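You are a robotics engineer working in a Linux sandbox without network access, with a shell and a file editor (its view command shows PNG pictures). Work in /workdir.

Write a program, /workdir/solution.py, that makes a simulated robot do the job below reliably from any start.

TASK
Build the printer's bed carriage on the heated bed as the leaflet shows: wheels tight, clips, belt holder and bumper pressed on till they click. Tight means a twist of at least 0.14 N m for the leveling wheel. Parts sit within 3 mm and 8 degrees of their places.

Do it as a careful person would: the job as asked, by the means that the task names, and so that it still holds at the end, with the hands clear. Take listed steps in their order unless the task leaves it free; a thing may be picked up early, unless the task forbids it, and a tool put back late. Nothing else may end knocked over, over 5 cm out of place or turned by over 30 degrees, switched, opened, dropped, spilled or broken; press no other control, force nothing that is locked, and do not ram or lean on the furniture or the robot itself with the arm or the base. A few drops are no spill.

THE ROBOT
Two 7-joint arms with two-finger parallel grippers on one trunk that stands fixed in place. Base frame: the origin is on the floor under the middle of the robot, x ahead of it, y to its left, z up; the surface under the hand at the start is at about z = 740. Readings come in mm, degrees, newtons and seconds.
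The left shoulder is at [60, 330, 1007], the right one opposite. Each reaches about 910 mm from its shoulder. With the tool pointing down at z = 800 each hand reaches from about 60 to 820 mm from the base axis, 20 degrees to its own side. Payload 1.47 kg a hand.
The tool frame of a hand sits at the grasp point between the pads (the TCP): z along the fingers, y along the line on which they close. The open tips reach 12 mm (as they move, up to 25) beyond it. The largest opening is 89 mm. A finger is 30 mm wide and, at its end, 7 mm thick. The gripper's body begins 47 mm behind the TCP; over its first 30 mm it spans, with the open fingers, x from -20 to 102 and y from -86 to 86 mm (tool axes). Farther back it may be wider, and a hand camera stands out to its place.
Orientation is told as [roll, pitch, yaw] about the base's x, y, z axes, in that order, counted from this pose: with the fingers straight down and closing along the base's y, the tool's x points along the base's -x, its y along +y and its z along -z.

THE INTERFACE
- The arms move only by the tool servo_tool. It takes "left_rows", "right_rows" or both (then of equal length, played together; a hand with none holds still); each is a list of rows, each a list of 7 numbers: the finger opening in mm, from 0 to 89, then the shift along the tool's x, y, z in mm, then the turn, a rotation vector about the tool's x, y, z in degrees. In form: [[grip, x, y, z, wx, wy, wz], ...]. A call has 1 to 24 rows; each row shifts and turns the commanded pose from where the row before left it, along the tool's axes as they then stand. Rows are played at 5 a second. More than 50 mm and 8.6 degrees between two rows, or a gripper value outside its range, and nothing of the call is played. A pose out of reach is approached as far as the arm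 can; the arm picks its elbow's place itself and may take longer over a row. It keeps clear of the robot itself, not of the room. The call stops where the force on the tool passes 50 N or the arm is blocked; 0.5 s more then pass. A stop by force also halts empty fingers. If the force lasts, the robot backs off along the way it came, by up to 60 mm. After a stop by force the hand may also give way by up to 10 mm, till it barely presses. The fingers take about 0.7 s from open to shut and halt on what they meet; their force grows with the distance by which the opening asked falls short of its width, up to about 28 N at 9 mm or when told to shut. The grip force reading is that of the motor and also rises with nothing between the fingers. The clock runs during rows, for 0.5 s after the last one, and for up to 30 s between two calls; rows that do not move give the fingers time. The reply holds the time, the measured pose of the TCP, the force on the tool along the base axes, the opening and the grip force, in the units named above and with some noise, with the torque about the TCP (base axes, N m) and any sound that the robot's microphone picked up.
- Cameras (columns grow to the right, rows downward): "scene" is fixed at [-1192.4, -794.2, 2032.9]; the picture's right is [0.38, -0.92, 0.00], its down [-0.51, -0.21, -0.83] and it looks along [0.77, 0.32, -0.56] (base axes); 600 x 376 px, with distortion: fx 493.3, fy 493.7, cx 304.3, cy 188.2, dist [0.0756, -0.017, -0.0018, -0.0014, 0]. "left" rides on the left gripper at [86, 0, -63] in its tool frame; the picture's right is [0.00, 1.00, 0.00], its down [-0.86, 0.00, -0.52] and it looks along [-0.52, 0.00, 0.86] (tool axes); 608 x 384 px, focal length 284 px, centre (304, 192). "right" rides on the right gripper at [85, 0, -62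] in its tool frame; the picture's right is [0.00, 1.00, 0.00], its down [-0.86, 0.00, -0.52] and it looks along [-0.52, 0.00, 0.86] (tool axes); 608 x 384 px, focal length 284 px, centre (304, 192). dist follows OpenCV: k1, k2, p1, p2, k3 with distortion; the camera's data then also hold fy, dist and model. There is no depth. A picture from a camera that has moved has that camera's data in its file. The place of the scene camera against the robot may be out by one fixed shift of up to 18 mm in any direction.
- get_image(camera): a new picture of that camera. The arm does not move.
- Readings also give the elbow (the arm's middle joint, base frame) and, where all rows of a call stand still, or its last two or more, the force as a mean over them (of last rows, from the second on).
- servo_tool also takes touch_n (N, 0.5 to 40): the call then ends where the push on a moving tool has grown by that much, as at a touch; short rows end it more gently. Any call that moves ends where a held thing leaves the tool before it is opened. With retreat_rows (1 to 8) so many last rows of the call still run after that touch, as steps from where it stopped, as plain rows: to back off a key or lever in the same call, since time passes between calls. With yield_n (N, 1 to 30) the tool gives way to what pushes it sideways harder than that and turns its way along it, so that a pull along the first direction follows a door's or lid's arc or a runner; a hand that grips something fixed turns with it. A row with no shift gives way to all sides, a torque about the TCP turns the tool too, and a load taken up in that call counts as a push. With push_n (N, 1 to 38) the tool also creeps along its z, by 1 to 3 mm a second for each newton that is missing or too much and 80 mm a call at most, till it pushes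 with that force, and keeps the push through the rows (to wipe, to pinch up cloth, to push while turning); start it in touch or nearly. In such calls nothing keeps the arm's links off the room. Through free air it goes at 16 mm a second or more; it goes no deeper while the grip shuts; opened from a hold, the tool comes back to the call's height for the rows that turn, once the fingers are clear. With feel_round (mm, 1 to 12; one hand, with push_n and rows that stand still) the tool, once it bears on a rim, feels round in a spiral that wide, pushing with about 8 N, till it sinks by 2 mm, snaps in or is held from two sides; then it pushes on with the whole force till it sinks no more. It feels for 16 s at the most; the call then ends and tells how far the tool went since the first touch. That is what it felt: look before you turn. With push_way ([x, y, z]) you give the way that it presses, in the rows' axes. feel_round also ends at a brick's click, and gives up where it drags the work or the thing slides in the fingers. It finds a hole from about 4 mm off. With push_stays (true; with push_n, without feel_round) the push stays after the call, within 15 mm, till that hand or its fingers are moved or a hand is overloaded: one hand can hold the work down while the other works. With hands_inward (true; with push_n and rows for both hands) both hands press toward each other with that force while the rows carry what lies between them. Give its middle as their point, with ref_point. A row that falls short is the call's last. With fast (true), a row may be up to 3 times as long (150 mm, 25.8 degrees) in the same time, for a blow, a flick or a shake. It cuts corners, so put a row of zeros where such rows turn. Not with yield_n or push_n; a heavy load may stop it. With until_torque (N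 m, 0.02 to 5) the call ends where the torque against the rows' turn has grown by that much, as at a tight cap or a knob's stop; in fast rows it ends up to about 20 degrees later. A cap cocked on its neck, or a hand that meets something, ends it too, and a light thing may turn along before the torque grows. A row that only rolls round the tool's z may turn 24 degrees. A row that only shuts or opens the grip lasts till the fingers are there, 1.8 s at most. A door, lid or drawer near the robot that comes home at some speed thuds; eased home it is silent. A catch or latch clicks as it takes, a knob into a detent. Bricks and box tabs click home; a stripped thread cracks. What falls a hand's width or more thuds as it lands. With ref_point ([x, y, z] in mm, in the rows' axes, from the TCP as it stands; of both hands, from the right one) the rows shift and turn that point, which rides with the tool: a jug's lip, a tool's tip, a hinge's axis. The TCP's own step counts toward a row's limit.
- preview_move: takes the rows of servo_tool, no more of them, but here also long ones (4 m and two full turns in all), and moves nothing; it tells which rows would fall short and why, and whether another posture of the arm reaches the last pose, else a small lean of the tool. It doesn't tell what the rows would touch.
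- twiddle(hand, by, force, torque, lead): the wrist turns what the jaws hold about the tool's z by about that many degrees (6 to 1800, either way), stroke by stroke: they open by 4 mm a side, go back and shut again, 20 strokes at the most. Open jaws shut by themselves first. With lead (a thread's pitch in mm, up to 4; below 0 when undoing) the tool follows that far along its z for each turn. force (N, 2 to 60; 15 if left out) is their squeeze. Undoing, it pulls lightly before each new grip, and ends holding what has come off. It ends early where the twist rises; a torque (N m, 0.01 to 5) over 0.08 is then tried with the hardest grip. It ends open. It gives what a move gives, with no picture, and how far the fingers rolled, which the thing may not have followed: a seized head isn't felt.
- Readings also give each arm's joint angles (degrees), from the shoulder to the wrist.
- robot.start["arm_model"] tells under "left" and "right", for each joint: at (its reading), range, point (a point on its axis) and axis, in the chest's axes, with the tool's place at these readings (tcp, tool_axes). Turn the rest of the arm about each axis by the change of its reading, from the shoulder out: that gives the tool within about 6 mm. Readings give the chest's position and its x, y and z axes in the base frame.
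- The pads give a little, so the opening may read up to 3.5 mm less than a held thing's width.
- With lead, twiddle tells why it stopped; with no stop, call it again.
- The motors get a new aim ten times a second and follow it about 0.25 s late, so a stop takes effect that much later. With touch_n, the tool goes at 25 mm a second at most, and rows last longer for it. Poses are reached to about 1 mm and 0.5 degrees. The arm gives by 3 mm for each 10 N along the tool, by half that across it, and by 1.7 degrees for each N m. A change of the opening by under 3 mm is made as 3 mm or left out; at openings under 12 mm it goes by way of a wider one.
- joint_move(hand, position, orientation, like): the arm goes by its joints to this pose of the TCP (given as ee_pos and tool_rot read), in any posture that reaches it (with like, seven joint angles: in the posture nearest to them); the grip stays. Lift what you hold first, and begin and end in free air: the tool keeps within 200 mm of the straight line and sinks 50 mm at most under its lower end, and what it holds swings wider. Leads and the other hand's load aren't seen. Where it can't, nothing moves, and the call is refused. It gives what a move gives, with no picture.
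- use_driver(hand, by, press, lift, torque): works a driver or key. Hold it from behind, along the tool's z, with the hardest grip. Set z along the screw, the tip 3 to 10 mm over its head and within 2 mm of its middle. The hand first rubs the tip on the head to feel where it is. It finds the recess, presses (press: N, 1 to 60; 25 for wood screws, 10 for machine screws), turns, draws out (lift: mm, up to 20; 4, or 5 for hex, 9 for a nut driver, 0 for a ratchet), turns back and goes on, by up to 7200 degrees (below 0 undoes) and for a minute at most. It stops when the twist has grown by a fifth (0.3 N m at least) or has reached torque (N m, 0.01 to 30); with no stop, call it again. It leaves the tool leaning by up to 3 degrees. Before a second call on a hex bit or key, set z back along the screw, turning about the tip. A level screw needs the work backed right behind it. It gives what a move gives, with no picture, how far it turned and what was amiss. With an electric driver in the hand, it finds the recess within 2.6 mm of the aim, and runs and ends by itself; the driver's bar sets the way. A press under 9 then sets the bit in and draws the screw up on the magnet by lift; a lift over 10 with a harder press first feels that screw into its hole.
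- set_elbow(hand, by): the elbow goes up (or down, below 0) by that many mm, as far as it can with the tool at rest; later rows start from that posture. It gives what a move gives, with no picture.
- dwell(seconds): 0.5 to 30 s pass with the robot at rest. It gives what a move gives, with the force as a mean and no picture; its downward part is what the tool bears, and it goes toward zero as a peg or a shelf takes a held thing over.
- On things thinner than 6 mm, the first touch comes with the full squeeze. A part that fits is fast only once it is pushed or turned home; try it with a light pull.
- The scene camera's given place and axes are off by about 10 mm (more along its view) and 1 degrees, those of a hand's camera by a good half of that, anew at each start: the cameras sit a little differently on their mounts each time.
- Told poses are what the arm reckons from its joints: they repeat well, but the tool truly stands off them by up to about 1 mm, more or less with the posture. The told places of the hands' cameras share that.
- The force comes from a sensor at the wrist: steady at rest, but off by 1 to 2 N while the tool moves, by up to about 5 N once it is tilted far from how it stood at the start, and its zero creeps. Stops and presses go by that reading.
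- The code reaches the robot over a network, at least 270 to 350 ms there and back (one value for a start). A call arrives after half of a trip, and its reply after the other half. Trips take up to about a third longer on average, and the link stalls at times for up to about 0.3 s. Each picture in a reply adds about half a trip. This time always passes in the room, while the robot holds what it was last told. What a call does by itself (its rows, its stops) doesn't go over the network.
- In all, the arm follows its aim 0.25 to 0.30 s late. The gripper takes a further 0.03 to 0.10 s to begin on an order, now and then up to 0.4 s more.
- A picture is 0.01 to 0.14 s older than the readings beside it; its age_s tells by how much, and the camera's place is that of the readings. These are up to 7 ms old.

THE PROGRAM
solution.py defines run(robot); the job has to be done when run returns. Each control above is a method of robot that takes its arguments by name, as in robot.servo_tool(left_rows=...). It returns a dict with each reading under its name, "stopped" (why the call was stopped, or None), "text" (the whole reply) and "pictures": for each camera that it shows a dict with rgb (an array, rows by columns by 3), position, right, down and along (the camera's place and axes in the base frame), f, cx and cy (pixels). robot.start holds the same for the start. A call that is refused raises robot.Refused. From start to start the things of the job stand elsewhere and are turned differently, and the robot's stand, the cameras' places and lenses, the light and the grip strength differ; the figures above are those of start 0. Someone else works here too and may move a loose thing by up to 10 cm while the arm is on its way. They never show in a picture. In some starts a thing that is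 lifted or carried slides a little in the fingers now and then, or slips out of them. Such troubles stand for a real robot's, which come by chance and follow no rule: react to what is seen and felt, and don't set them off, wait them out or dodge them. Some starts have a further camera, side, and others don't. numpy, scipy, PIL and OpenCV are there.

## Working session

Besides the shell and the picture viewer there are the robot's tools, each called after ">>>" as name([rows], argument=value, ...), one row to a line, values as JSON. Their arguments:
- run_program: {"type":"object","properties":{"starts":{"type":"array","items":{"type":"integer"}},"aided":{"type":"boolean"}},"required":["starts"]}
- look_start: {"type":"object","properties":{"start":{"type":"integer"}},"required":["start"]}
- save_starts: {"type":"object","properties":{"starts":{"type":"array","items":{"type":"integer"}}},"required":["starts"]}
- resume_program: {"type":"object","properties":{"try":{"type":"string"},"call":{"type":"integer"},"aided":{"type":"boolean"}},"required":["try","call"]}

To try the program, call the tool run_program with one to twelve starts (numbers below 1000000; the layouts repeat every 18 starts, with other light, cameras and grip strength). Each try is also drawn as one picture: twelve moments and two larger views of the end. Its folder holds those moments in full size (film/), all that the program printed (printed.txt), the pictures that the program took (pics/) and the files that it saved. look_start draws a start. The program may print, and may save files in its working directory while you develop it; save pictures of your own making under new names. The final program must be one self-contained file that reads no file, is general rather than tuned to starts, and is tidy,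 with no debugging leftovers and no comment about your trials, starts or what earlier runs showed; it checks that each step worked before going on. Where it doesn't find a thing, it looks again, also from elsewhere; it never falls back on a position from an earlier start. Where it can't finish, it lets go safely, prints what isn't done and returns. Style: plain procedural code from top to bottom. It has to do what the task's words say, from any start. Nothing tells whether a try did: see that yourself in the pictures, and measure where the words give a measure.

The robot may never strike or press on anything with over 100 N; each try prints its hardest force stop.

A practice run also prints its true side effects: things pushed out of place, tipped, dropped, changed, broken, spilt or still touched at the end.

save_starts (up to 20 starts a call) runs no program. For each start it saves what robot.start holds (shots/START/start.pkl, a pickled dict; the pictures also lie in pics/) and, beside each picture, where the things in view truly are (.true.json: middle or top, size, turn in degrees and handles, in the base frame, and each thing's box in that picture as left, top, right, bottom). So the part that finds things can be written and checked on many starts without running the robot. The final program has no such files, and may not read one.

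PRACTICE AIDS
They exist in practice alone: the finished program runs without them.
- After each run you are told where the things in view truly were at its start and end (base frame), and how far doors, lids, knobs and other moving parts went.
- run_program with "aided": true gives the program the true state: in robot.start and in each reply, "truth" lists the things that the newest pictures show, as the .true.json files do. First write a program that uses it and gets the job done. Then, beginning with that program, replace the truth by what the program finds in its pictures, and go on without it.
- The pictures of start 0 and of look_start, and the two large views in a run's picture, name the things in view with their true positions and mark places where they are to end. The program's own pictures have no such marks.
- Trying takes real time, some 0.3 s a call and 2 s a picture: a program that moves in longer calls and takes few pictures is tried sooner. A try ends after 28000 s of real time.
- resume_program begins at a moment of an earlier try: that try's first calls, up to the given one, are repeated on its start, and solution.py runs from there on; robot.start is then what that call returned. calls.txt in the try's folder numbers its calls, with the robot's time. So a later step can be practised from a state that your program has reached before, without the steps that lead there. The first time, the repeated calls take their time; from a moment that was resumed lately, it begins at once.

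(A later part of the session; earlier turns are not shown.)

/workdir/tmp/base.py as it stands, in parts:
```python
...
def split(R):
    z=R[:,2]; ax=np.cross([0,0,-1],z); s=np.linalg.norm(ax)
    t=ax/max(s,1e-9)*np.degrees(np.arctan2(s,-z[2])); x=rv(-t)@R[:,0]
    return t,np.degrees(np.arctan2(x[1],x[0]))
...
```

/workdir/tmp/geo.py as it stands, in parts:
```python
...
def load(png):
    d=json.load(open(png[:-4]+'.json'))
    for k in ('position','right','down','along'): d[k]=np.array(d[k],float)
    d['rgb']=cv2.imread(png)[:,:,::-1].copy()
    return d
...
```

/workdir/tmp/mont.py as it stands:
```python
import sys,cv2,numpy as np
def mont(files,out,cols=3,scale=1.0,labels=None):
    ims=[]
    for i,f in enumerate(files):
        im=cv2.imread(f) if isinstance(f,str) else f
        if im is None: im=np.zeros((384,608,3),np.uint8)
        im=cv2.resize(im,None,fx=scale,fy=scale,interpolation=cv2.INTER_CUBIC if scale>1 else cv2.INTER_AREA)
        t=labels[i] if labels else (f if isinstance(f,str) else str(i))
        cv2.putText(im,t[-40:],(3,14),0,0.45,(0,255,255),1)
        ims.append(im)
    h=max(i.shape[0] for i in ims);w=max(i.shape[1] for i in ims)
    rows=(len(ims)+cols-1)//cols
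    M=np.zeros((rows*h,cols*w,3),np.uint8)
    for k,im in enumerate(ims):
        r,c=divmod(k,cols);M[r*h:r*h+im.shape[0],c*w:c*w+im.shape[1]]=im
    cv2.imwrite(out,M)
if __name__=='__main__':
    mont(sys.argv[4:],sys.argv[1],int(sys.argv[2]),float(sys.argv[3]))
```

>>> run_program(starts=[0,4,5,6,7,8,9,10], aided=true)

```text
start 0: the program ran to its end; ended at 59 s after 24 calls; force stops 0; side effects: none; picture: runs/020_start0/film.png
truly, at the start (base frame, mm): terminal cover middle [263.0, -34.0, 748.0], turned -152.0 degrees; short spacer middle [501.0, -194.0, 747.0], turned -107.0 degrees; tall spacer middle [427.0, -281.0, 749.0], turned -71.0 degrees; tall spacer middle [644.0, -305.0, 749.0], turned 82.0 degrees; carriage plate middle [410.0, 240.0, 770.0], turned -92.0 degrees; linear bearing middle [285.0, -374.0, 747.0], turned 37.0 degrees; linear bearing middle [584.0, -239.0, 747.0], turned -135.0 degrees; leveling wheel middle [539.0, -310.0, 747.0], turned 106.0 degrees; leveling wheel middle [392.0, -393.0, 747.0], turned 126.0 degrees; leveling wheel middle [527.0, -381.0, 747.0], turned 21.0 degrees; leveling wheel middle [405.0, -501.0, 747.0], turned -169.0 degrees; bearing clip middle [270.0, 158.0, 748.0], turned -13.0 degrees; bearing clip middle [279.0, -108.0, 748.0], turned 129.0 degrees; bearing clip middle [519.0, -257.0, 748.0], turned -179.0 degrees; end bumper middle [264.0, 46.0, 749.0], turned 84.0 degrees; heated bed middle [442.0, 0.0, 761.0], turned -90.0 degrees
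truly, at the end (base frame, mm): terminal cover middle [263.0, -34.0, 748.0], turned -152.0 degrees; short spacer middle [501.0, -194.0, 747.0], turned -107.0 degrees; tall spacer middle [427.0, -281.0, 749.0], turned -71.0 degrees; tall spacer middle [308.0, -241.0, 749.0], turned -38.0 degrees; carriage plate middle [410.0, 240.0, 770.0], turned -92.0 degrees; linear bearing middle [285.0, -374.0, 747.0], turned 37.0 degrees; linear bearing middle [275.0, -180.0, 747.0], turned -79.0 degrees; leveling wheel middle [392.0, -393.0, 747.0], turned 126.0 degrees; leveling wheel middle [527.0, -381.0, 747.0], turned 21.0 degrees; leveling wheel middle [405.0, -501.0, 747.0], turned -169.0 degrees; bearing clip middle [270.0, 158.0, 748.0], turned -13.0 degrees; bearing clip middle [279.0, -108.0, 748.0], turned 129.0 degrees; belt holder middle [406.0, 400.0, 750.0], turned 97.0 degrees; end bumper middle [264.0, 46.0, 749.0], turned 84.0 degrees; bearing rack middle [362.0, -250.0, 744.0], turned -90.0 degrees; carriage rest middle [410.0, 240.0, 752.0], turned -92.0 degrees

start 4: the program ran to its end; ended at 59 s after 24 calls; force stops 0; side effects: none; picture: runs/020_start4/film.png
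truly, at the start (base frame, mm): terminal cover middle [384.0, 299.0, 748.0], turned -115.0 degrees; short spacer middle [402.0, -331.0, 747.0], turned -23.0 degrees; tall spacer middle [474.0, -233.0, 749.0], turned -97.0 degrees; tall spacer middle [572.0, -119.0, 749.0], turned -141.0 degrees; tall spacer middle [301.0, 23.0, 749.0], turned 97.0 degrees; carriage plate middle [533.0, 343.0, 770.0], turned -88.0 degrees; linear bearing middle [550.0, -196.0, 747.0], turned 79.0 degrees; linear bearing middle [484.0, -96.0, 747.0], turned 52.0 degrees; linear bearing middle [627.0, -184.0, 747.0], turned -123.0 degrees; leveling wheel middle [633.0, -101.0, 747.0], turned -89.0 degrees; leveling wheel middle [491.0, -172.0, 747.0], turned 129.0 degrees; leveling wheel middle [475.0, -315.0, 747.0], turned 22.0 degrees; leveling wheel middle [336.0, -238.0, 747.0], turned 142.0 degrees; bearing clip middle [317.0, 271.0, 748.0], turned -19.0 degrees; bearing clip middle [328.0, -63.0, 748.0], turned -121.0 degrees; bearing clip middle [304.0, 134.0, 748.0], turned -13.0 degrees
truly, at the end (base frame, mm): terminal cover middle [384.0, 299.0, 748.0], turned -115.0 degrees; short spacer middle [402.0, -331.0, 747.0], turned -23.0 degrees; tall spacer middle [474.0, -233.0, 749.0], turned -97.0 degrees; tall spacer middle [572.0, -119.0, 749.0], turned -141.0 degrees; tall spacer middle [301.0, 23.0, 749.0], turned 97.0 degrees; carriage plate middle [533.0, 343.0, 770.0], turned -88.0 degrees; linear bearing middle [550.0, -196.0, 747.0], turned 79.0 degrees; linear bearing middle [484.0, -96.0, 747.0], turned 52.0 degrees; linear bearing middle [627.0, -184.0, 747.0], turned -123.0 degrees; leveling wheel middle [633.0, -101.0, 747.0], turned -89.0 degrees; leveling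 wheel middle [491.0, -172.0, 747.0], turned 129.0 degrees; leveling wheel middle [336.0, -238.0, 747.0], turned 142.0 degrees; bearing clip middle [317.0, 271.0, 748.0], turned -19.0 degrees; bearing clip middle [328.0, -63.0, 748.0], turned -121.0 degrees; bearing clip middle [304.0, 134.0, 748.0], turned -13.0 degrees; belt holder middle [462.0, 486.0, 750.0], turned 149.0 degrees

start 5: the program ran to its end; ended at 59 s after 24 calls; force stops 0; side effects: none; picture: runs/020_start5/film.png
truly, at the start (base frame, mm): terminal cover middle [306.0, 411.0, 748.0], turned -39.0 degrees; short spacer middle [617.0, -231.0, 747.0], turned -125.0 degrees; tall spacer middle [284.0, -284.0, 749.0], turned -116.0 degrees; tall spacer middle [409.0, -121.0, 749.0], turned -174.0 degrees; tall spacer middle [294.0, -74.0, 749.0], turned -125.0 degrees; carriage plate middle [474.0, 394.0, 770.0], turned -72.0 degrees; linear bearing middle [485.0, -256.0, 747.0], turned -31.0 degrees; linear bearing middle [579.0, -124.0, 747.0], turned -94.0 degrees; linear bearing middle [532.0, -141.0, 747.0], turned -128.0 degrees; leveling wheel middle [475.0, -108.0, 747.0], turned -126.0 degrees; leveling wheel middle [608.0, -1.0, 747.0], turned -172.0 degrees; leveling wheel middle [324.0, -351.0, 747.0], turned 89.0 degrees; leveling wheel middle [451.0, -419.0, 747.0], turned -130.0 degrees; bearing clip middle [521.0, -196.0, 748.0], turned -117.0 degrees; bearing clip middle [288.0, -131.0, 748.0], turned -66.0 degrees; bearing clip middle [261.0, -198.0, 748.0], turned -93.0 degrees
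truly, at the end (base frame, mm): terminal cover middle [306.0, 411.0, 748.0], turned -39.0 degrees; short spacer middle [617.0, -231.0, 747.0], turned -125.0 degrees; tall spacer middle [284.0, -284.0, 749.0], turned -116.0 degrees; tall spacer middle [409.0, -121.0, 749.0], turned -174.0 degrees; tall spacer middle [294.0, -74.0, 749.0], turned -125.0 degrees; carriage plate middle [474.0, 394.0, 770.0], turned -72.0 degrees; linear bearing middle [485.0, -256.0, 747.0], turned -31.0 degrees; linear bearing middle [579.0, -124.0, 747.0], turned -94.0 degrees; linear bearing middle [532.0, -141.0, 747.0], turned -128.0 degrees; leveling wheel middle [475.0, -108.0, 747.0], turned -126.0 degrees; leveling wheel middle [608.0, -1.0, 747.0], turned -172.0 degrees; leveling wheel middle [324.0, -351.0, 747.0], turned 89.0 degrees; leveling wheel middle [451.0, -419.0, 747.0], turned -130.0 degrees; bearing clip middle [521.0, -196.0, 748.0], turned -117.0 degrees; bearing clip middle [288.0, -131.0, 748.0], turned -66.0 degrees; bearing clip middle [261.0, -198.0, 748.0], turned -93.0 degrees

start 6: the program ran to its end; ended at 57 s after 24 calls; force stops 0; side effects: none; picture: runs/020_start6/film.png
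truly, at the start (base frame, mm): terminal cover middle [375.0, 216.0, 748.0], turned 99.0 degrees; short spacer middle [548.0, -274.0, 747.0], turned -148.0 degrees; tall spacer middle [622.0, -93.0, 749.0], turned 177.0 degrees; tall spacer middle [477.0, -229.0, 749.0], turned 55.0 degrees; tall spacer middle [397.0, -5.0, 749.0], turned -115.0 degrees; carriage plate middle [604.0, 437.0, 770.0], turned -68.0 degrees; linear bearing middle [393.0, -143.0, 747.0], turned -94.0 degrees; linear bearing middle [447.0, -273.0, 747.0], turned 103.0 degrees; linear bearing middle [658.0, -154.0, 747.0], turned 104.0 degrees; leveling wheel middle [363.0, 57.0, 747.0], turned 86.0 degrees; leveling wheel middle [625.0, -26.0, 747.0], turned -176.0 degrees; leveling wheel middle [547.0, -83.0, 747.0], turned 120.0 degrees; leveling wheel middle [756.0, -297.0, 747.0], turned -106.0 degrees; bearing clip middle [434.0, -228.0, 748.0], turned -4.0 degrees; bearing clip middle [600.0, -281.0, 748.0], turned -109.0 degrees; bearing clip middle [653.0, -211.0, 748.0], turned -161.0 degrees
truly, at the end (base frame, mm): terminal cover middle [375.0, 216.0, 748.0], turned 99.0 degrees; short spacer middle [548.0, -274.0, 747.0], turned -148.0 degrees; tall spacer middle [622.0, -93.0, 749.0], turned 177.0 degrees; tall spacer middle [477.0, -229.0, 749.0], turned 55.0 degrees; tall spacer middle [397.0, -5.0, 749.0], turned -115.0 degrees; carriage plate middle [604.0, 437.0, 770.0], turned -68.0 degrees; linear bearing middle [393.0, -143.0, 747.0], turned -94.0 degrees; linear bearing middle [447.0, -273.0, 747.0], turned 103.0 degrees; linear bearing middle [658.0, -154.0, 747.0], turned 104.0 degrees; leveling wheel middle [363.0, 57.0, 747.0], turned 86.0 degrees; leveling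 wheel middle [625.0, -26.0, 747.0], turned -176.0 degrees; leveling wheel middle [547.0, -83.0, 747.0], turned 120.0 degrees; leveling wheel middle [756.0, -297.0, 747.0], turned -106.0 degrees; bearing clip middle [434.0, -228.0, 748.0], turned -4.0 degrees; bearing clip middle [600.0, -281.0, 748.0], turned -109.0 degrees; bearing clip middle [653.0, -211.0, 748.0], turned -161.0 degrees

start 7: the program ran to its end; ended at 57 s after 24 calls; force stops 0; side effects: none; picture: runs/020_start7/film.png
truly, at the start (base frame, mm): terminal cover middle [257.0, 321.0, 748.0], turned -41.0 degrees; short spacer middle [250.0, 56.0, 747.0], turned -83.0 degrees; tall spacer middle [441.0, -270.0, 749.0], turned 133.0 degrees; tall spacer middle [262.0, -186.0, 749.0], turned -131.0 degrees; tall spacer middle [608.0, -118.0, 749.0], turned -155.0 degrees; carriage plate middle [505.0, 307.0, 770.0], turned -96.0 degrees; linear bearing middle [254.0, -322.0, 747.0], turned 80.0 degrees; linear bearing middle [294.0, -13.0, 747.0], turned 171.0 degrees; linear bearing middle [664.0, -268.0, 747.0], turned 144.0 degrees; leveling wheel middle [424.0, -120.0, 747.0], turned 42.0 degrees; leveling wheel middle [591.0, -291.0, 747.0], turned -22.0 degrees; leveling wheel middle [579.0, -188.0, 747.0], turned 97.0 degrees; leveling wheel middle [516.0, -318.0, 747.0], turned 19.0 degrees; bearing clip middle [546.0, -131.0, 748.0], turned -51.0 degrees; bearing clip middle [466.0, -188.0, 748.0], turned -159.0 degrees; bearing clip middle [292.0, -235.0, 748.0], turned 2.0 degrees
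truly, at the end (base frame, mm): terminal cover middle [257.0, 321.0, 748.0], turned -41.0 degrees; short spacer middle [250.0, 56.0, 747.0], turned -83.0 degrees; tall spacer middle [441.0, -270.0, 749.0], turned 133.0 degrees; tall spacer middle [262.0, -186.0, 749.0], turned -131.0 degrees; tall spacer middle [608.0, -118.0, 749.0], turned -155.0 degrees; carriage plate middle [505.0, 307.0, 770.0], turned -96.0 degrees; linear bearing middle [254.0, -322.0, 747.0], turned 80.0 degrees; linear bearing middle [294.0, -13.0, 747.0], turned 171.0 degrees; linear bearing middle [664.0, -268.0, 747.0], turned 144.0 degrees; leveling wheel middle [424.0, -120.0, 747.0], turned 42.0 degrees; leveling wheel middle [591.0, -291.0, 747.0], turned -22.0 degrees; leveling wheel middle [579.0, -188.0, 747.0], turned 97.0 degrees; leveling wheel middle [516.0, -318.0, 747.0], turned 19.0 degrees; bearing clip middle [546.0, -131.0, 748.0], turned -51.0 degrees; bearing clip middle [466.0, -188.0, 748.0], turned -159.0 degrees; bearing clip middle [292.0, -235.0, 748.0], turned 2.0 degrees

start 8: the program ran to its end; ended at 58 s after 24 calls; force stops 0; side effects: none; picture: runs/020_start8/film.png
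truly, at the start (base frame, mm): terminal cover middle [427.0, -181.0, 748.0], turned 155.0 degrees; short spacer middle [617.0, -232.0, 747.0], turned 119.0 degrees; tall spacer middle [477.0, -428.0, 749.0], turned -93.0 degrees; tall spacer middle [392.0, -236.0, 749.0], turned -104.0 degrees; tall spacer middle [757.0, -91.0, 749.0], turned 130.0 degrees; carriage plate middle [661.0, 202.0, 770.0], turned -86.0 degrees; linear bearing middle [388.0, 2.0, 747.0], turned -14.0 degrees; linear bearing middle [605.0, -292.0, 747.0], turned -100.0 degrees; linear bearing middle [713.0, -425.0, 747.0], turned -1.0 degrees; leveling wheel middle [772.0, -168.0, 747.0], turned 115.0 degrees; leveling wheel middle [595.0, -543.0, 747.0], turned -107.0 degrees; leveling wheel middle [426.0, -334.0, 747.0], turned 89.0 degrees; leveling wheel middle [649.0, -466.0, 747.0], turned 75.0 degrees; bearing clip middle [545.0, -443.0, 748.0], turned -57.0 degrees; bearing clip middle [750.0, -321.0, 748.0], turned 26.0 degrees; bearing clip middle [411.0, -105.0, 748.0], turned 8.0 degrees
truly, at the end (base frame, mm): terminal cover middle [427.0, -181.0, 748.0], turned 155.0 degrees; short spacer middle [617.0, -232.0, 747.0], turned 119.0 degrees; tall spacer middle [477.0, -428.0, 749.0], turned -93.0 degrees; tall spacer middle [392.0, -236.0, 749.0], turned -104.0 degrees; tall spacer middle [757.0, -91.0, 749.0], turned 130.0 degrees; carriage plate middle [661.0, 202.0, 770.0], turned -86.0 degrees; linear bearing middle [388.0, 2.0, 747.0], turned -14.0 degrees; linear bearing middle [605.0, -292.0, 747.0], turned -100.0 degrees; linear bearing middle [713.0, -425.0, 747.0], turned -1.0 degrees; leveling wheel middle [772.0, -168.0, 747.0], turned 115.0 degrees;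 leveling wheel middle [595.0, -543.0, 747.0], turned -107.0 degrees; leveling wheel middle [426.0, -334.0, 747.0], turned 89.0 degrees; leveling wheel middle [649.0, -466.0, 747.0], turned 75.0 degrees; bearing clip middle [545.0, -443.0, 748.0], turned -57.0 degrees; bearing clip middle [750.0, -321.0, 748.0], turned 26.0 degrees; bearing clip middle [411.0, -105.0, 748.0], turned 8.0 degrees

start 9: the program ran to its end; ended at 59 s after 24 calls; force stops 0; side effects: none; picture: runs/020_start9/film.png
truly, at the start (base frame, mm): terminal cover middle [529.0, 616.0, 748.0], turned -63.0 degrees; short spacer middle [656.0, -61.0, 747.0], turned 53.0 degrees; tall spacer middle [515.0, -41.0, 749.0], turned 88.0 degrees; tall spacer middle [814.0, -1.0, 749.0], turned 29.0 degrees; tall spacer middle [482.0, 112.0, 749.0], turned -136.0 degrees; carriage plate middle [660.0, 410.0, 770.0], turned -97.0 degrees; linear bearing middle [484.0, 236.0, 747.0], turned -9.0 degrees; linear bearing middle [638.0, -140.0, 747.0], turned -84.0 degrees; linear bearing middle [667.0, -19.0, 747.0], turned 69.0 degrees; leveling wheel middle [770.0, -168.0, 747.0], turned 152.0 degrees; leveling wheel middle [792.0, 87.0, 747.0], turned -74.0 degrees; leveling wheel middle [521.0, -309.0, 747.0], turned -73.0 degrees; leveling wheel middle [720.0, -340.0, 747.0], turned -89.0 degrees; bearing clip middle [455.0, -239.0, 748.0], turned -42.0 degrees; bearing clip middle [458.0, -3.0, 748.0], turned 72.0 degrees; bearing clip middle [837.0, -300.0, 748.0], turned -132.0 degrees
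truly, at the end (base frame, mm): terminal cover middle [529.0, 616.0, 748.0], turned -63.0 degrees; tall spacer middle [515.0, -41.0, 749.0], turned 88.0 degrees; tall spacer middle [482.0, 112.0, 749.0], turned -136.0 degrees; carriage plate middle [660.0, 410.0, 770.0], turned -97.0 degrees; linear bearing middle [484.0, 236.0, 747.0], turned -9.0 degrees; linear bearing middle [638.0, -140.0, 747.0], turned -84.0 degrees; linear bearing middle [667.0, -19.0, 747.0], turned 69.0 degrees; leveling wheel middle [770.0, -168.0, 747.0], turned 152.0 degrees; leveling wheel middle [792.0, 87.0, 747.0], turned -74.0 degrees; leveling wheel middle [521.0, -309.0, 747.0], turned -73.0 degrees; leveling wheel middle [720.0, -340.0, 747.0], turned -89.0 degrees; bearing clip middle [455.0, -239.0, 748.0], turned -42.0 degrees; bearing clip middle [458.0, -3.0, 748.0], turned 72.0 degrees; bearing clip middle [837.0, -300.0, 748.0], turned -132.0 degrees; belt holder middle [451.0, 340.0, 750.0], turned 98.0 degrees; end bumper middle [450.0, 516.0, 749.0], turned 169.0 degrees

start 10: the program ran to its end; ended at 60 s after 24 calls; force stops 0; side effects: none; picture: runs/020_start10/film.png
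truly, at the start (base frame, mm): terminal cover middle [458.0, 425.0, 748.0], turned -125.0 degrees; short spacer middle [310.0, -32.0, 747.0], turned 176.0 degrees; tall spacer middle [425.0, -427.0, 749.0], turned -100.0 degrees; tall spacer middle [518.0, -390.0, 749.0], turned -111.0 degrees; tall spacer middle [326.0, -219.0, 749.0], turned -178.0 degrees; carriage plate middle [524.0, 183.0, 770.0], turned -95.0 degrees; linear bearing middle [471.0, -308.0, 747.0], turned -12.0 degrees; linear bearing middle [587.0, -340.0, 747.0], turned 151.0 degrees; linear bearing middle [599.0, -227.0, 747.0], turned -98.0 degrees; leveling wheel middle [347.0, -462.0, 747.0], turned 0.0 degrees; leveling wheel middle [516.0, -259.0, 747.0], turned 88.0 degrees; leveling wheel middle [675.0, -483.0, 747.0], turned -12.0 degrees; leveling wheel middle [617.0, -280.0, 747.0], turned 150.0 degrees; bearing clip middle [315.0, -75.0, 748.0], turned -94.0 degrees; bearing clip middle [349.0, -307.0, 748.0], turned -84.0 degrees; bearing clip middle [579.0, -435.0, 748.0], turned 7.0 degrees
truly, at the end (base frame, mm): terminal cover middle [458.0, 425.0, 748.0], turned -125.0 degrees; short spacer middle [310.0, -32.0, 747.0], turned 176.0 degrees; tall spacer middle [425.0, -427.0, 749.0], turned -100.0 degrees; tall spacer middle [518.0, -390.0, 749.0], turned -111.0 degrees; tall spacer middle [326.0, -219.0, 749.0], turned -178.0 degrees; carriage plate middle [524.0, 183.0, 770.0], turned -95.0 degrees; linear bearing middle [471.0, -308.0, 747.0], turned -12.0 degrees; linear bearing middle [587.0, -340.0, 747.0], turned 151.0 degrees; linear bearing middle [599.0, -227.0, 747.0], turned -98.0 degrees; leveling wheel middle [347.0, -462.0, 747.0], turned 0.0 degrees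; leveling wheel middle [516.0, -259.0, 747.0], turned 88.0 degrees; leveling wheel middle [675.0, -483.0, 747.0], turned -12.0 degrees; leveling wheel middle [617.0, -280.0, 747.0], turned 150.0 degrees; bearing clip middle [315.0, -75.0, 748.0], turned -94.0 degrees; bearing clip middle [349.0, -307.0, 748.0], turned -84.0 degrees; bearing clip middle [579.0, -435.0, 748.0], turned 7.0 degrees
```

>>> run_program(starts=[11,12,13,14,15,16,17], aided=true)

```text
start 11: the program ran to its end; ended at 58 s after 24 calls; force stops 0; side effects: none; picture: runs/021_start11/film.png
truly, at the start (base frame, mm): terminal cover middle [414.0, 259.0, 748.0], turned -120.0 degrees; short spacer middle [409.0, -267.0, 747.0], turned 139.0 degrees; tall spacer middle [801.0, -167.0, 749.0], turned -163.0 degrees; tall spacer middle [566.0, -126.0, 749.0], turned -123.0 degrees; tall spacer middle [389.0, -99.0, 749.0], turned 5.0 degrees; carriage plate middle [663.0, 317.0, 770.0], turned -60.0 degrees; linear bearing middle [577.0, -173.0, 747.0], turned 99.0 degrees; linear bearing middle [432.0, -316.0, 747.0], turned 172.0 degrees; linear bearing middle [668.0, -290.0, 747.0], turned 40.0 degrees; leveling wheel middle [430.0, -411.0, 747.0], turned -146.0 degrees; leveling wheel middle [685.0, -173.0, 747.0], turned -70.0 degrees; leveling wheel middle [772.0, -445.0, 747.0], turned 37.0 degrees; leveling wheel middle [699.0, -386.0, 747.0], turned -75.0 degrees; bearing clip middle [415.0, 135.0, 748.0], turned 169.0 degrees; bearing clip middle [447.0, -188.0, 748.0], turned 44.0 degrees; bearing clip middle [606.0, -288.0, 748.0], turned -62.0 degrees
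truly, at the end (base frame, mm): terminal cover middle [414.0, 259.0, 748.0], turned -120.0 degrees; short spacer middle [409.0, -267.0, 747.0], turned 139.0 degrees; tall spacer middle [801.0, -167.0, 749.0], turned -163.0 degrees; tall spacer middle [566.0, -126.0, 749.0], turned -123.0 degrees; tall spacer middle [389.0, -99.0, 749.0], turned 5.0 degrees; carriage plate middle [663.0, 317.0, 770.0], turned -60.0 degrees; linear bearing middle [577.0, -173.0, 747.0], turned 99.0 degrees; linear bearing middle [432.0, -316.0, 747.0], turned 172.0 degrees; linear bearing middle [668.0, -290.0, 747.0], turned 40.0 degrees; leveling wheel middle [430.0, -411.0, 747.0], turned -146.0 degrees; leveling wheel middle [685.0, -173.0, 747.0], turned -70.0 degrees; leveling wheel middle [772.0, -445.0, 747.0], turned 37.0 degrees; leveling wheel middle [699.0, -386.0, 747.0], turned -75.0 degrees; bearing clip middle [415.0, 135.0, 748.0], turned 169.0 degrees; bearing clip middle [447.0, -188.0, 748.0], turned 44.0 degrees; bearing clip middle [606.0, -288.0, 748.0], turned -62.0 degrees

start 12: the program ran to its end; ended at 58 s after 24 calls; force stops 0; side effects: none; picture: runs/021_start12/film.png
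truly, at the start (base frame, mm): terminal cover middle [322.0, 248.0, 748.0], turned 74.0 degrees; short spacer middle [639.0, -319.0, 747.0], turned -10.0 degrees; tall spacer middle [359.0, -111.0, 749.0], turned -44.0 degrees; tall spacer middle [466.0, -142.0, 749.0], turned 30.0 degrees; tall spacer middle [285.0, -55.0, 749.0], turned -111.0 degrees; carriage plate middle [507.0, 347.0, 770.0], turned -98.0 degrees; linear bearing middle [625.0, -216.0, 747.0], turned 11.0 degrees; linear bearing middle [503.0, -122.0, 747.0], turned -158.0 degrees; linear bearing middle [474.0, -281.0, 747.0], turned 36.0 degrees; leveling wheel middle [696.0, -298.0, 747.0], turned -121.0 degrees; leveling wheel middle [533.0, -417.0, 747.0], turned -82.0 degrees; leveling wheel middle [646.0, -111.0, 747.0], turned 36.0 degrees; leveling wheel middle [553.0, -213.0, 747.0], turned -117.0 degrees; bearing clip middle [300.0, -141.0, 748.0], turned -132.0 degrees; bearing clip middle [454.0, -358.0, 748.0], turned -105.0 degrees; bearing clip middle [612.0, -170.0, 748.0], turned 101.0 degrees
truly, at the end (base frame, mm): terminal cover middle [322.0, 248.0, 748.0], turned 74.0 degrees; short spacer middle [639.0, -319.0, 747.0], turned -10.0 degrees; tall spacer middle [359.0, -111.0, 749.0], turned -44.0 degrees; tall spacer middle [466.0, -142.0, 749.0], turned 30.0 degrees; tall spacer middle [285.0, -55.0, 749.0], turned -111.0 degrees; carriage plate middle [507.0, 347.0, 770.0], turned -98.0 degrees; linear bearing middle [625.0, -216.0, 747.0], turned 11.0 degrees; linear bearing middle [503.0, -122.0, 747.0], turned -158.0 degrees; linear bearing middle [474.0, -281.0, 747.0], turned 36.0 degrees; leveling wheel middle [696.0, -298.0, 747.0], turned -121.0 degrees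; leveling wheel middle [533.0, -417.0, 747.0], turned -82.0 degrees; leveling wheel middle [646.0, -111.0, 747.0], turned 36.0 degrees; leveling wheel middle [553.0, -213.0, 747.0], turned -117.0 degrees; bearing clip middle [300.0, -141.0, 748.0], turned -132.0 degrees; bearing clip middle [454.0, -358.0, 748.0], turned -105.0 degrees; bearing clip middle [612.0, -170.0, 748.0], turned 101.0 degrees

start 13: the program ran to its end; ended at 55 s after 24 calls; force stops 0; side effects: none; picture: runs/021_start13/film.png
truly, at the start (base frame, mm): terminal cover middle [359.0, 342.0, 748.0], turned 89.0 degrees; short spacer middle [456.0, -413.0, 747.0], turned -122.0 degrees; tall spacer middle [545.0, -404.0, 749.0], turned 49.0 degrees; tall spacer middle [362.0, -413.0, 749.0], turned -85.0 degrees; tall spacer middle [758.0, -427.0, 749.0], turned 7.0 degrees; carriage plate middle [526.0, 259.0, 770.0], turned -104.0 degrees; linear bearing middle [314.0, -116.0, 747.0], turned 91.0 degrees; linear bearing middle [294.0, -27.0, 747.0], turned 114.0 degrees; linear bearing middle [596.0, -295.0, 747.0], turned -66.0 degrees; leveling wheel middle [652.0, -44.0, 747.0], turned -114.0 degrees; leveling wheel middle [644.0, -158.0, 747.0], turned 142.0 degrees; leveling wheel middle [479.0, -524.0, 747.0], turned 168.0 degrees; leveling wheel middle [534.0, -271.0, 747.0], turned 63.0 degrees; bearing clip middle [501.0, -209.0, 748.0], turned -148.0 degrees; bearing clip middle [306.0, -213.0, 748.0], turned -115.0 degrees; bearing clip middle [511.0, -357.0, 748.0], turned 122.0 degrees
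truly, at the end (base frame, mm): terminal cover middle [359.0, 342.0, 748.0], turned 89.0 degrees; short spacer middle [456.0, -413.0, 747.0], turned -122.0 degrees; tall spacer middle [545.0, -404.0, 749.0], turned 49.0 degrees; tall spacer middle [362.0, -413.0, 749.0], turned -85.0 degrees; tall spacer middle [758.0, -427.0, 749.0], turned 7.0 degrees; carriage plate middle [526.0, 259.0, 770.0], turned -104.0 degrees; linear bearing middle [314.0, -116.0, 747.0], turned 91.0 degrees; linear bearing middle [294.0, -27.0, 747.0], turned 114.0 degrees; linear bearing middle [596.0, -295.0, 747.0], turned -66.0 degrees; leveling wheel middle [652.0, -44.0, 747.0], turned -114.0 degrees; leveling wheel middle [644.0, -158.0, 747.0], turned 142.0 degrees; leveling wheel middle [479.0, -524.0, 747.0], turned 168.0 degrees; leveling wheel middle [534.0, -271.0, 747.0], turned 63.0 degrees; bearing clip middle [501.0, -209.0, 748.0], turned -148.0 degrees; bearing clip middle [306.0, -213.0, 748.0], turned -115.0 degrees; bearing clip middle [511.0, -357.0, 748.0], turned 122.0 degrees

start 14: the program ran to its end; ended at 56 s after 24 calls; force stops 0; side effects: none; picture: runs/021_start14/film.png
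truly, at the start (base frame, mm): terminal cover middle [660.0, 391.0, 748.0], turned -3.0 degrees; short spacer middle [682.0, -433.0, 747.0], turned -37.0 degrees; tall spacer middle [717.0, -157.0, 749.0], turned -125.0 degrees; tall spacer middle [621.0, -322.0, 749.0], turned -72.0 degrees; tall spacer middle [510.0, -350.0, 749.0], turned 90.0 degrees; carriage plate middle [648.0, 233.0, 770.0], turned -87.0 degrees; linear bearing middle [622.0, -433.0, 747.0], turned 92.0 degrees; linear bearing middle [675.0, -491.0, 747.0], turned -22.0 degrees; linear bearing middle [674.0, -309.0, 747.0], turned 151.0 degrees; leveling wheel middle [798.0, 40.0, 747.0], turned -126.0 degrees; leveling wheel middle [538.0, -469.0, 747.0], turned -117.0 degrees; leveling wheel middle [819.0, -261.0, 747.0], turned 170.0 degrees; leveling wheel middle [859.0, -409.0, 747.0], turned -98.0 degrees; bearing clip middle [478.0, -222.0, 748.0], turned -171.0 degrees; bearing clip middle [720.0, -259.0, 748.0], turned 115.0 degrees; bearing clip middle [472.0, -120.0, 748.0], turned -139.0 degrees
truly, at the end (base frame, mm): terminal cover middle [660.0, 391.0, 748.0], turned -3.0 degrees; short spacer middle [682.0, -433.0, 747.0], turned -37.0 degrees; tall spacer middle [717.0, -157.0, 749.0], turned -125.0 degrees; tall spacer middle [621.0, -322.0, 749.0], turned -72.0 degrees; tall spacer middle [510.0, -350.0, 749.0], turned 90.0 degrees; carriage plate middle [648.0, 233.0, 770.0], turned -87.0 degrees; linear bearing middle [622.0, -433.0, 747.0], turned 92.0 degrees; linear bearing middle [675.0, -491.0, 747.0], turned -22.0 degrees; linear bearing middle [674.0, -309.0, 747.0], turned 151.0 degrees; leveling wheel middle [798.0, 40.0, 747.0], turned -126.0 degrees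; leveling wheel middle [538.0, -469.0, 747.0], turned -117.0 degrees; leveling wheel middle [819.0, -261.0, 747.0], turned 170.0 degrees; leveling wheel middle [859.0, -409.0, 747.0], turned -98.0 degrees; bearing clip middle [478.0, -222.0, 748.0], turned -171.0 degrees; bearing clip middle [720.0, -259.0, 748.0], turned 115.0 degrees; bearing clip middle [472.0, -120.0, 748.0], turned -139.0 degrees

start 15: the program ran to its end; ended at 56 s after 24 calls; force stops 0; side effects: none; picture: runs/021_start15/film.png
truly, at the start (base frame, mm): terminal cover middle [422.0, 98.0, 748.0], turned 82.0 degrees; short spacer middle [585.0, -273.0, 747.0], turned -55.0 degrees; tall spacer middle [727.0, -248.0, 749.0], turned -167.0 degrees; tall spacer middle [751.0, -113.0, 749.0], turned 146.0 degrees; tall spacer middle [651.0, -165.0, 749.0], turned -3.0 degrees; carriage plate middle [645.0, 226.0, 770.0], turned -91.0 degrees; linear bearing middle [477.0, -380.0, 747.0], turned 79.0 degrees; linear bearing middle [730.0, -160.0, 747.0], turned -93.0 degrees; linear bearing middle [410.0, -382.0, 747.0], turned -125.0 degrees; leveling wheel middle [752.0, -338.0, 747.0], turned -118.0 degrees; leveling wheel middle [635.0, -488.0, 747.0], turned -129.0 degrees; leveling wheel middle [672.0, -277.0, 747.0], turned 14.0 degrees; leveling wheel middle [418.0, -441.0, 747.0], turned 120.0 degrees; bearing clip middle [587.0, -319.0, 748.0], turned -136.0 degrees; bearing clip middle [597.0, -159.0, 748.0], turned 80.0 degrees; bearing clip middle [426.0, -154.0, 748.0], turned 179.0 degrees
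truly, at the end (base frame, mm): terminal cover middle [422.0, 98.0, 748.0], turned 82.0 degrees; short spacer middle [585.0, -273.0, 747.0], turned -55.0 degrees; tall spacer middle [727.0, -248.0, 749.0], turned -167.0 degrees; tall spacer middle [751.0, -113.0, 749.0], turned 146.0 degrees; tall spacer middle [651.0, -165.0, 749.0], turned -3.0 degrees; carriage plate middle [645.0, 226.0, 770.0], turned -91.0 degrees; linear bearing middle [477.0, -380.0, 747.0], turned 79.0 degrees; linear bearing middle [730.0, -160.0, 747.0], turned -93.0 degrees; linear bearing middle [410.0, -382.0, 747.0], turned -125.0 degrees; leveling wheel middle [752.0, -338.0, 747.0], turned -118.0 degrees; leveling wheel middle [635.0, -488.0, 747.0], turned -129.0 degrees; leveling wheel middle [672.0, -277.0, 747.0], turned 14.0 degrees; leveling wheel middle [418.0, -441.0, 747.0], turned 120.0 degrees; bearing clip middle [587.0, -319.0, 748.0], turned -136.0 degrees; bearing clip middle [597.0, -159.0, 748.0], turned 80.0 degrees; bearing clip middle [426.0, -154.0, 748.0], turned 179.0 degrees

start 16: the program ran to its end; ended at 57 s after 24 calls; force stops 0; side effects: none; picture: runs/021_start16/film.png
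truly, at the start (base frame, mm): terminal cover middle [320.0, 186.0, 748.0], turned 164.0 degrees; short spacer middle [353.0, -55.0, 747.0], turned -119.0 degrees; tall spacer middle [387.0, -347.0, 749.0], turned -166.0 degrees; tall spacer middle [541.0, -267.0, 749.0], turned 147.0 degrees; tall spacer middle [772.0, -195.0, 749.0], turned -88.0 degrees; carriage plate middle [548.0, 322.0, 770.0], turned -99.0 degrees; linear bearing middle [566.0, -222.0, 747.0], turned 148.0 degrees; linear bearing middle [617.0, -139.0, 747.0], turned 5.0 degrees; linear bearing middle [679.0, -146.0, 747.0], turned 57.0 degrees; leveling wheel middle [602.0, -472.0, 747.0], turned -33.0 degrees; leveling wheel middle [348.0, -210.0, 747.0], turned -21.0 degrees; leveling wheel middle [508.0, -138.0, 747.0], turned 54.0 degrees; leveling wheel middle [561.0, -365.0, 747.0], turned 32.0 degrees; bearing clip middle [294.0, 27.0, 748.0], turned -12.0 degrees; bearing clip middle [334.0, -153.0, 748.0], turned 81.0 degrees; bearing clip middle [493.0, -298.0, 748.0], turned -100.0 degrees
truly, at the end (base frame, mm): terminal cover middle [320.0, 186.0, 748.0], turned 164.0 degrees; short spacer middle [353.0, -55.0, 747.0], turned -119.0 degrees; tall spacer middle [387.0, -347.0, 749.0], turned -166.0 degrees; tall spacer middle [541.0, -267.0, 749.0], turned 147.0 degrees; tall spacer middle [772.0, -195.0, 749.0], turned -88.0 degrees; carriage plate middle [548.0, 322.0, 770.0], turned -99.0 degrees; linear bearing middle [566.0, -222.0, 747.0], turned 148.0 degrees; linear bearing middle [617.0, -139.0, 747.0], turned 5.0 degrees; linear bearing middle [679.0, -146.0, 747.0], turned 57.0 degrees; leveling wheel middle [602.0, -472.0, 747.0], turned -33.0 degrees;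 leveling wheel middle [348.0, -210.0, 747.0], turned -21.0 degrees; leveling wheel middle [508.0, -138.0, 747.0], turned 54.0 degrees; leveling wheel middle [561.0, -365.0, 747.0], turned 32.0 degrees; bearing clip middle [294.0, 27.0, 748.0], turned -12.0 degrees; bearing clip middle [334.0, -153.0, 748.0], turned 81.0 degrees; bearing clip middle [493.0, -298.0, 748.0], turned -100.0 degrees

start 17: the program ran to its end; ended at 50 s after 23 calls; force stops 0; side effects: none; picture: runs/021_start17/film.png
truly, at the start (base frame, mm): terminal cover middle [405.0, -105.0, 748.0], turned -150.0 degrees; short spacer middle [689.0, -244.0, 747.0], turned -56.0 degrees; tall spacer middle [575.0, -245.0, 749.0], turned -88.0 degrees; tall spacer middle [393.0, -245.0, 749.0], turned 91.0 degrees; tall spacer middle [738.0, -457.0, 749.0], turned -98.0 degrees; carriage plate middle [621.0, 233.0, 770.0], turned -96.0 degrees; linear bearing middle [432.0, -396.0, 747.0], turned -33.0 degrees; linear bearing middle [693.0, -304.0, 747.0], turned 96.0 degrees; linear bearing middle [737.0, -98.0, 747.0], turned 78.0 degrees; leveling wheel middle [768.0, -27.0, 747.0], turned -54.0 degrees; leveling wheel middle [775.0, -227.0, 747.0], turned -79.0 degrees; leveling wheel middle [516.0, -510.0, 747.0], turned 67.0 degrees; leveling wheel middle [667.0, -453.0, 747.0], turned -91.0 degrees; bearing clip middle [411.0, 97.0, 748.0], turned 167.0 degrees; bearing clip middle [433.0, -298.0, 748.0], turned -15.0 degrees; bearing clip middle [421.0, -188.0, 748.0], turned -158.0 degrees
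truly, at the end (base frame, mm): terminal cover middle [405.0, -105.0, 748.0], turned -150.0 degrees; short spacer middle [689.0, -244.0, 747.0], turned -56.0 degrees; tall spacer middle [575.0, -245.0, 749.0], turned -88.0 degrees; tall spacer middle [393.0, -245.0, 749.0], turned 91.0 degrees; tall spacer middle [738.0, -457.0, 749.0], turned -98.0 degrees; carriage plate middle [621.0, 233.0, 770.0], turned -96.0 degrees; linear bearing middle [432.0, -396.0, 747.0], turned -33.0 degrees; linear bearing middle [693.0, -304.0, 747.0], turned 96.0 degrees; linear bearing middle [737.0, -98.0, 747.0], turned 78.0 degrees; leveling wheel middle [768.0, -27.0, 747.0], turned -54.0 degrees; leveling wheel middle [775.0, -227.0, 747.0], turned -79.0 degrees; leveling wheel middle [516.0, -510.0, 747.0], turned 67.0 degrees; leveling wheel middle [667.0, -453.0, 747.0], turned -91.0 degrees; bearing clip middle [411.0, 97.0, 748.0], turned 167.0 degrees; bearing clip middle [433.0, -298.0, 748.0], turned -15.0 degrees; bearing clip middle [421.0, -188.0, 748.0], turned -158.0 degrees
```

```bash
cd /workdir; cat runs/02[01]*/printed.txt | cut -c1-300
cat > tmp/data.py <<'E'
from dev import *
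def rundir(s): return [d for d in glob.glob('/workdir/runs/0*_start%d'%s) if d.split('/')[-1][:3] in('019','020','021')][0]
def truth(s): return pickle.load(open(rundir(s)+'/truth.pkl','rb'))
def pics(s,d=None):
    L=pickle.load(open((d or rundir(s))+'/log.pkl','rb'))
    for p in L: p['smooth']=cv2.GaussianBlur(p['rgb'].astype(np.float32),(0,0),0.6)
    return L
E
cd tmp; python3 - <<'E'
from data import *
import collections
sz=collections.defaultdict(set)
for s in range(18):
    T=truth(s)
    for t in T: sz[t['name']].add((tuple(t['size']),tuple(t['foot_top_z'])))
    g=lambda n:[(int(t['centre'][0]),int(t['centre'][1]),int(t['yaw'])) for t in T if n in t['name']]
    print(s,len(T),'bed',g('heated'),'leaf',g('leaflet'),'spool',g('spool'),'rack',g('rack'))
for k,v in sz.items(): print(k,v)
E
```

```text
0 21 bed [(442, 0, -90)] leaf [] spool [] rack [(823, 497, -99)]
1 16 bed [] leaf [] spool [] rack []
2 16 bed [] leaf [] spool [] rack []
3 19 bed [] leaf [] spool [] rack [(562, -150, -90)]
4 17 bed [] leaf [] spool [] rack []
5 16 bed [] leaf [] spool [] rack []
6 16 bed [] leaf [] spool [] rack []
7 16 bed [] leaf [] spool [] rack []
8 16 bed [] leaf [] spool [] rack []
9 18 bed [] leaf [] spool [] rack []
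10 16 bed [] leaf [] spool [] rack []
11 17 bed [] leaf [] spool [] rack []
12 16 bed [] leaf [] spool [] rack []
13 16 bed [] leaf [] spool [] rack []
14 16 bed [] leaf [] spool [] rack []
15 16 bed [] leaf [] spool [] rack []
16 16 bed [] leaf [] spool [] rack []
17 16 bed [] leaf [] spool [] rack []
terminal cover {((54.0, 30.0, 16.0), (740.0, 756.0))}
short spacer {((16.0, 16.0, 15.0), (740.0, 755.0))}
tall spacer {((16.0, 16.0, 18.0), (740.0, 758.0))}
carriage plate {((194.0, 192.0, 12.0), (764.0, 776.0))}
linear bearing {((15.0, 24.0, 15.0), (740.0, 755.0))}
leveling wheel {((39.0, 39.0, 14.0), (740.0, 754.0))}
bearing clip {((30.0, 16.0, 22.0), (740.0, 756.0))}
end bumper {((16.0, 16.0, 18.0), (740.0, 758.0))}
heated bed {((220.0, 220.0, 32.0), (745.0, 777.0))}
belt holder {((30.0, 18.0, 21.0), (740.0, 761.0))}
carriage rest {((150.0, 126.0, 24.0), (740.0, 764.0))}
printed bracket {((50.0, 30.0, 45.0), (740.0, 785.0))}
bearing rack {((170.0, 40.0, 8.0), (740.0, 748.0))}
```

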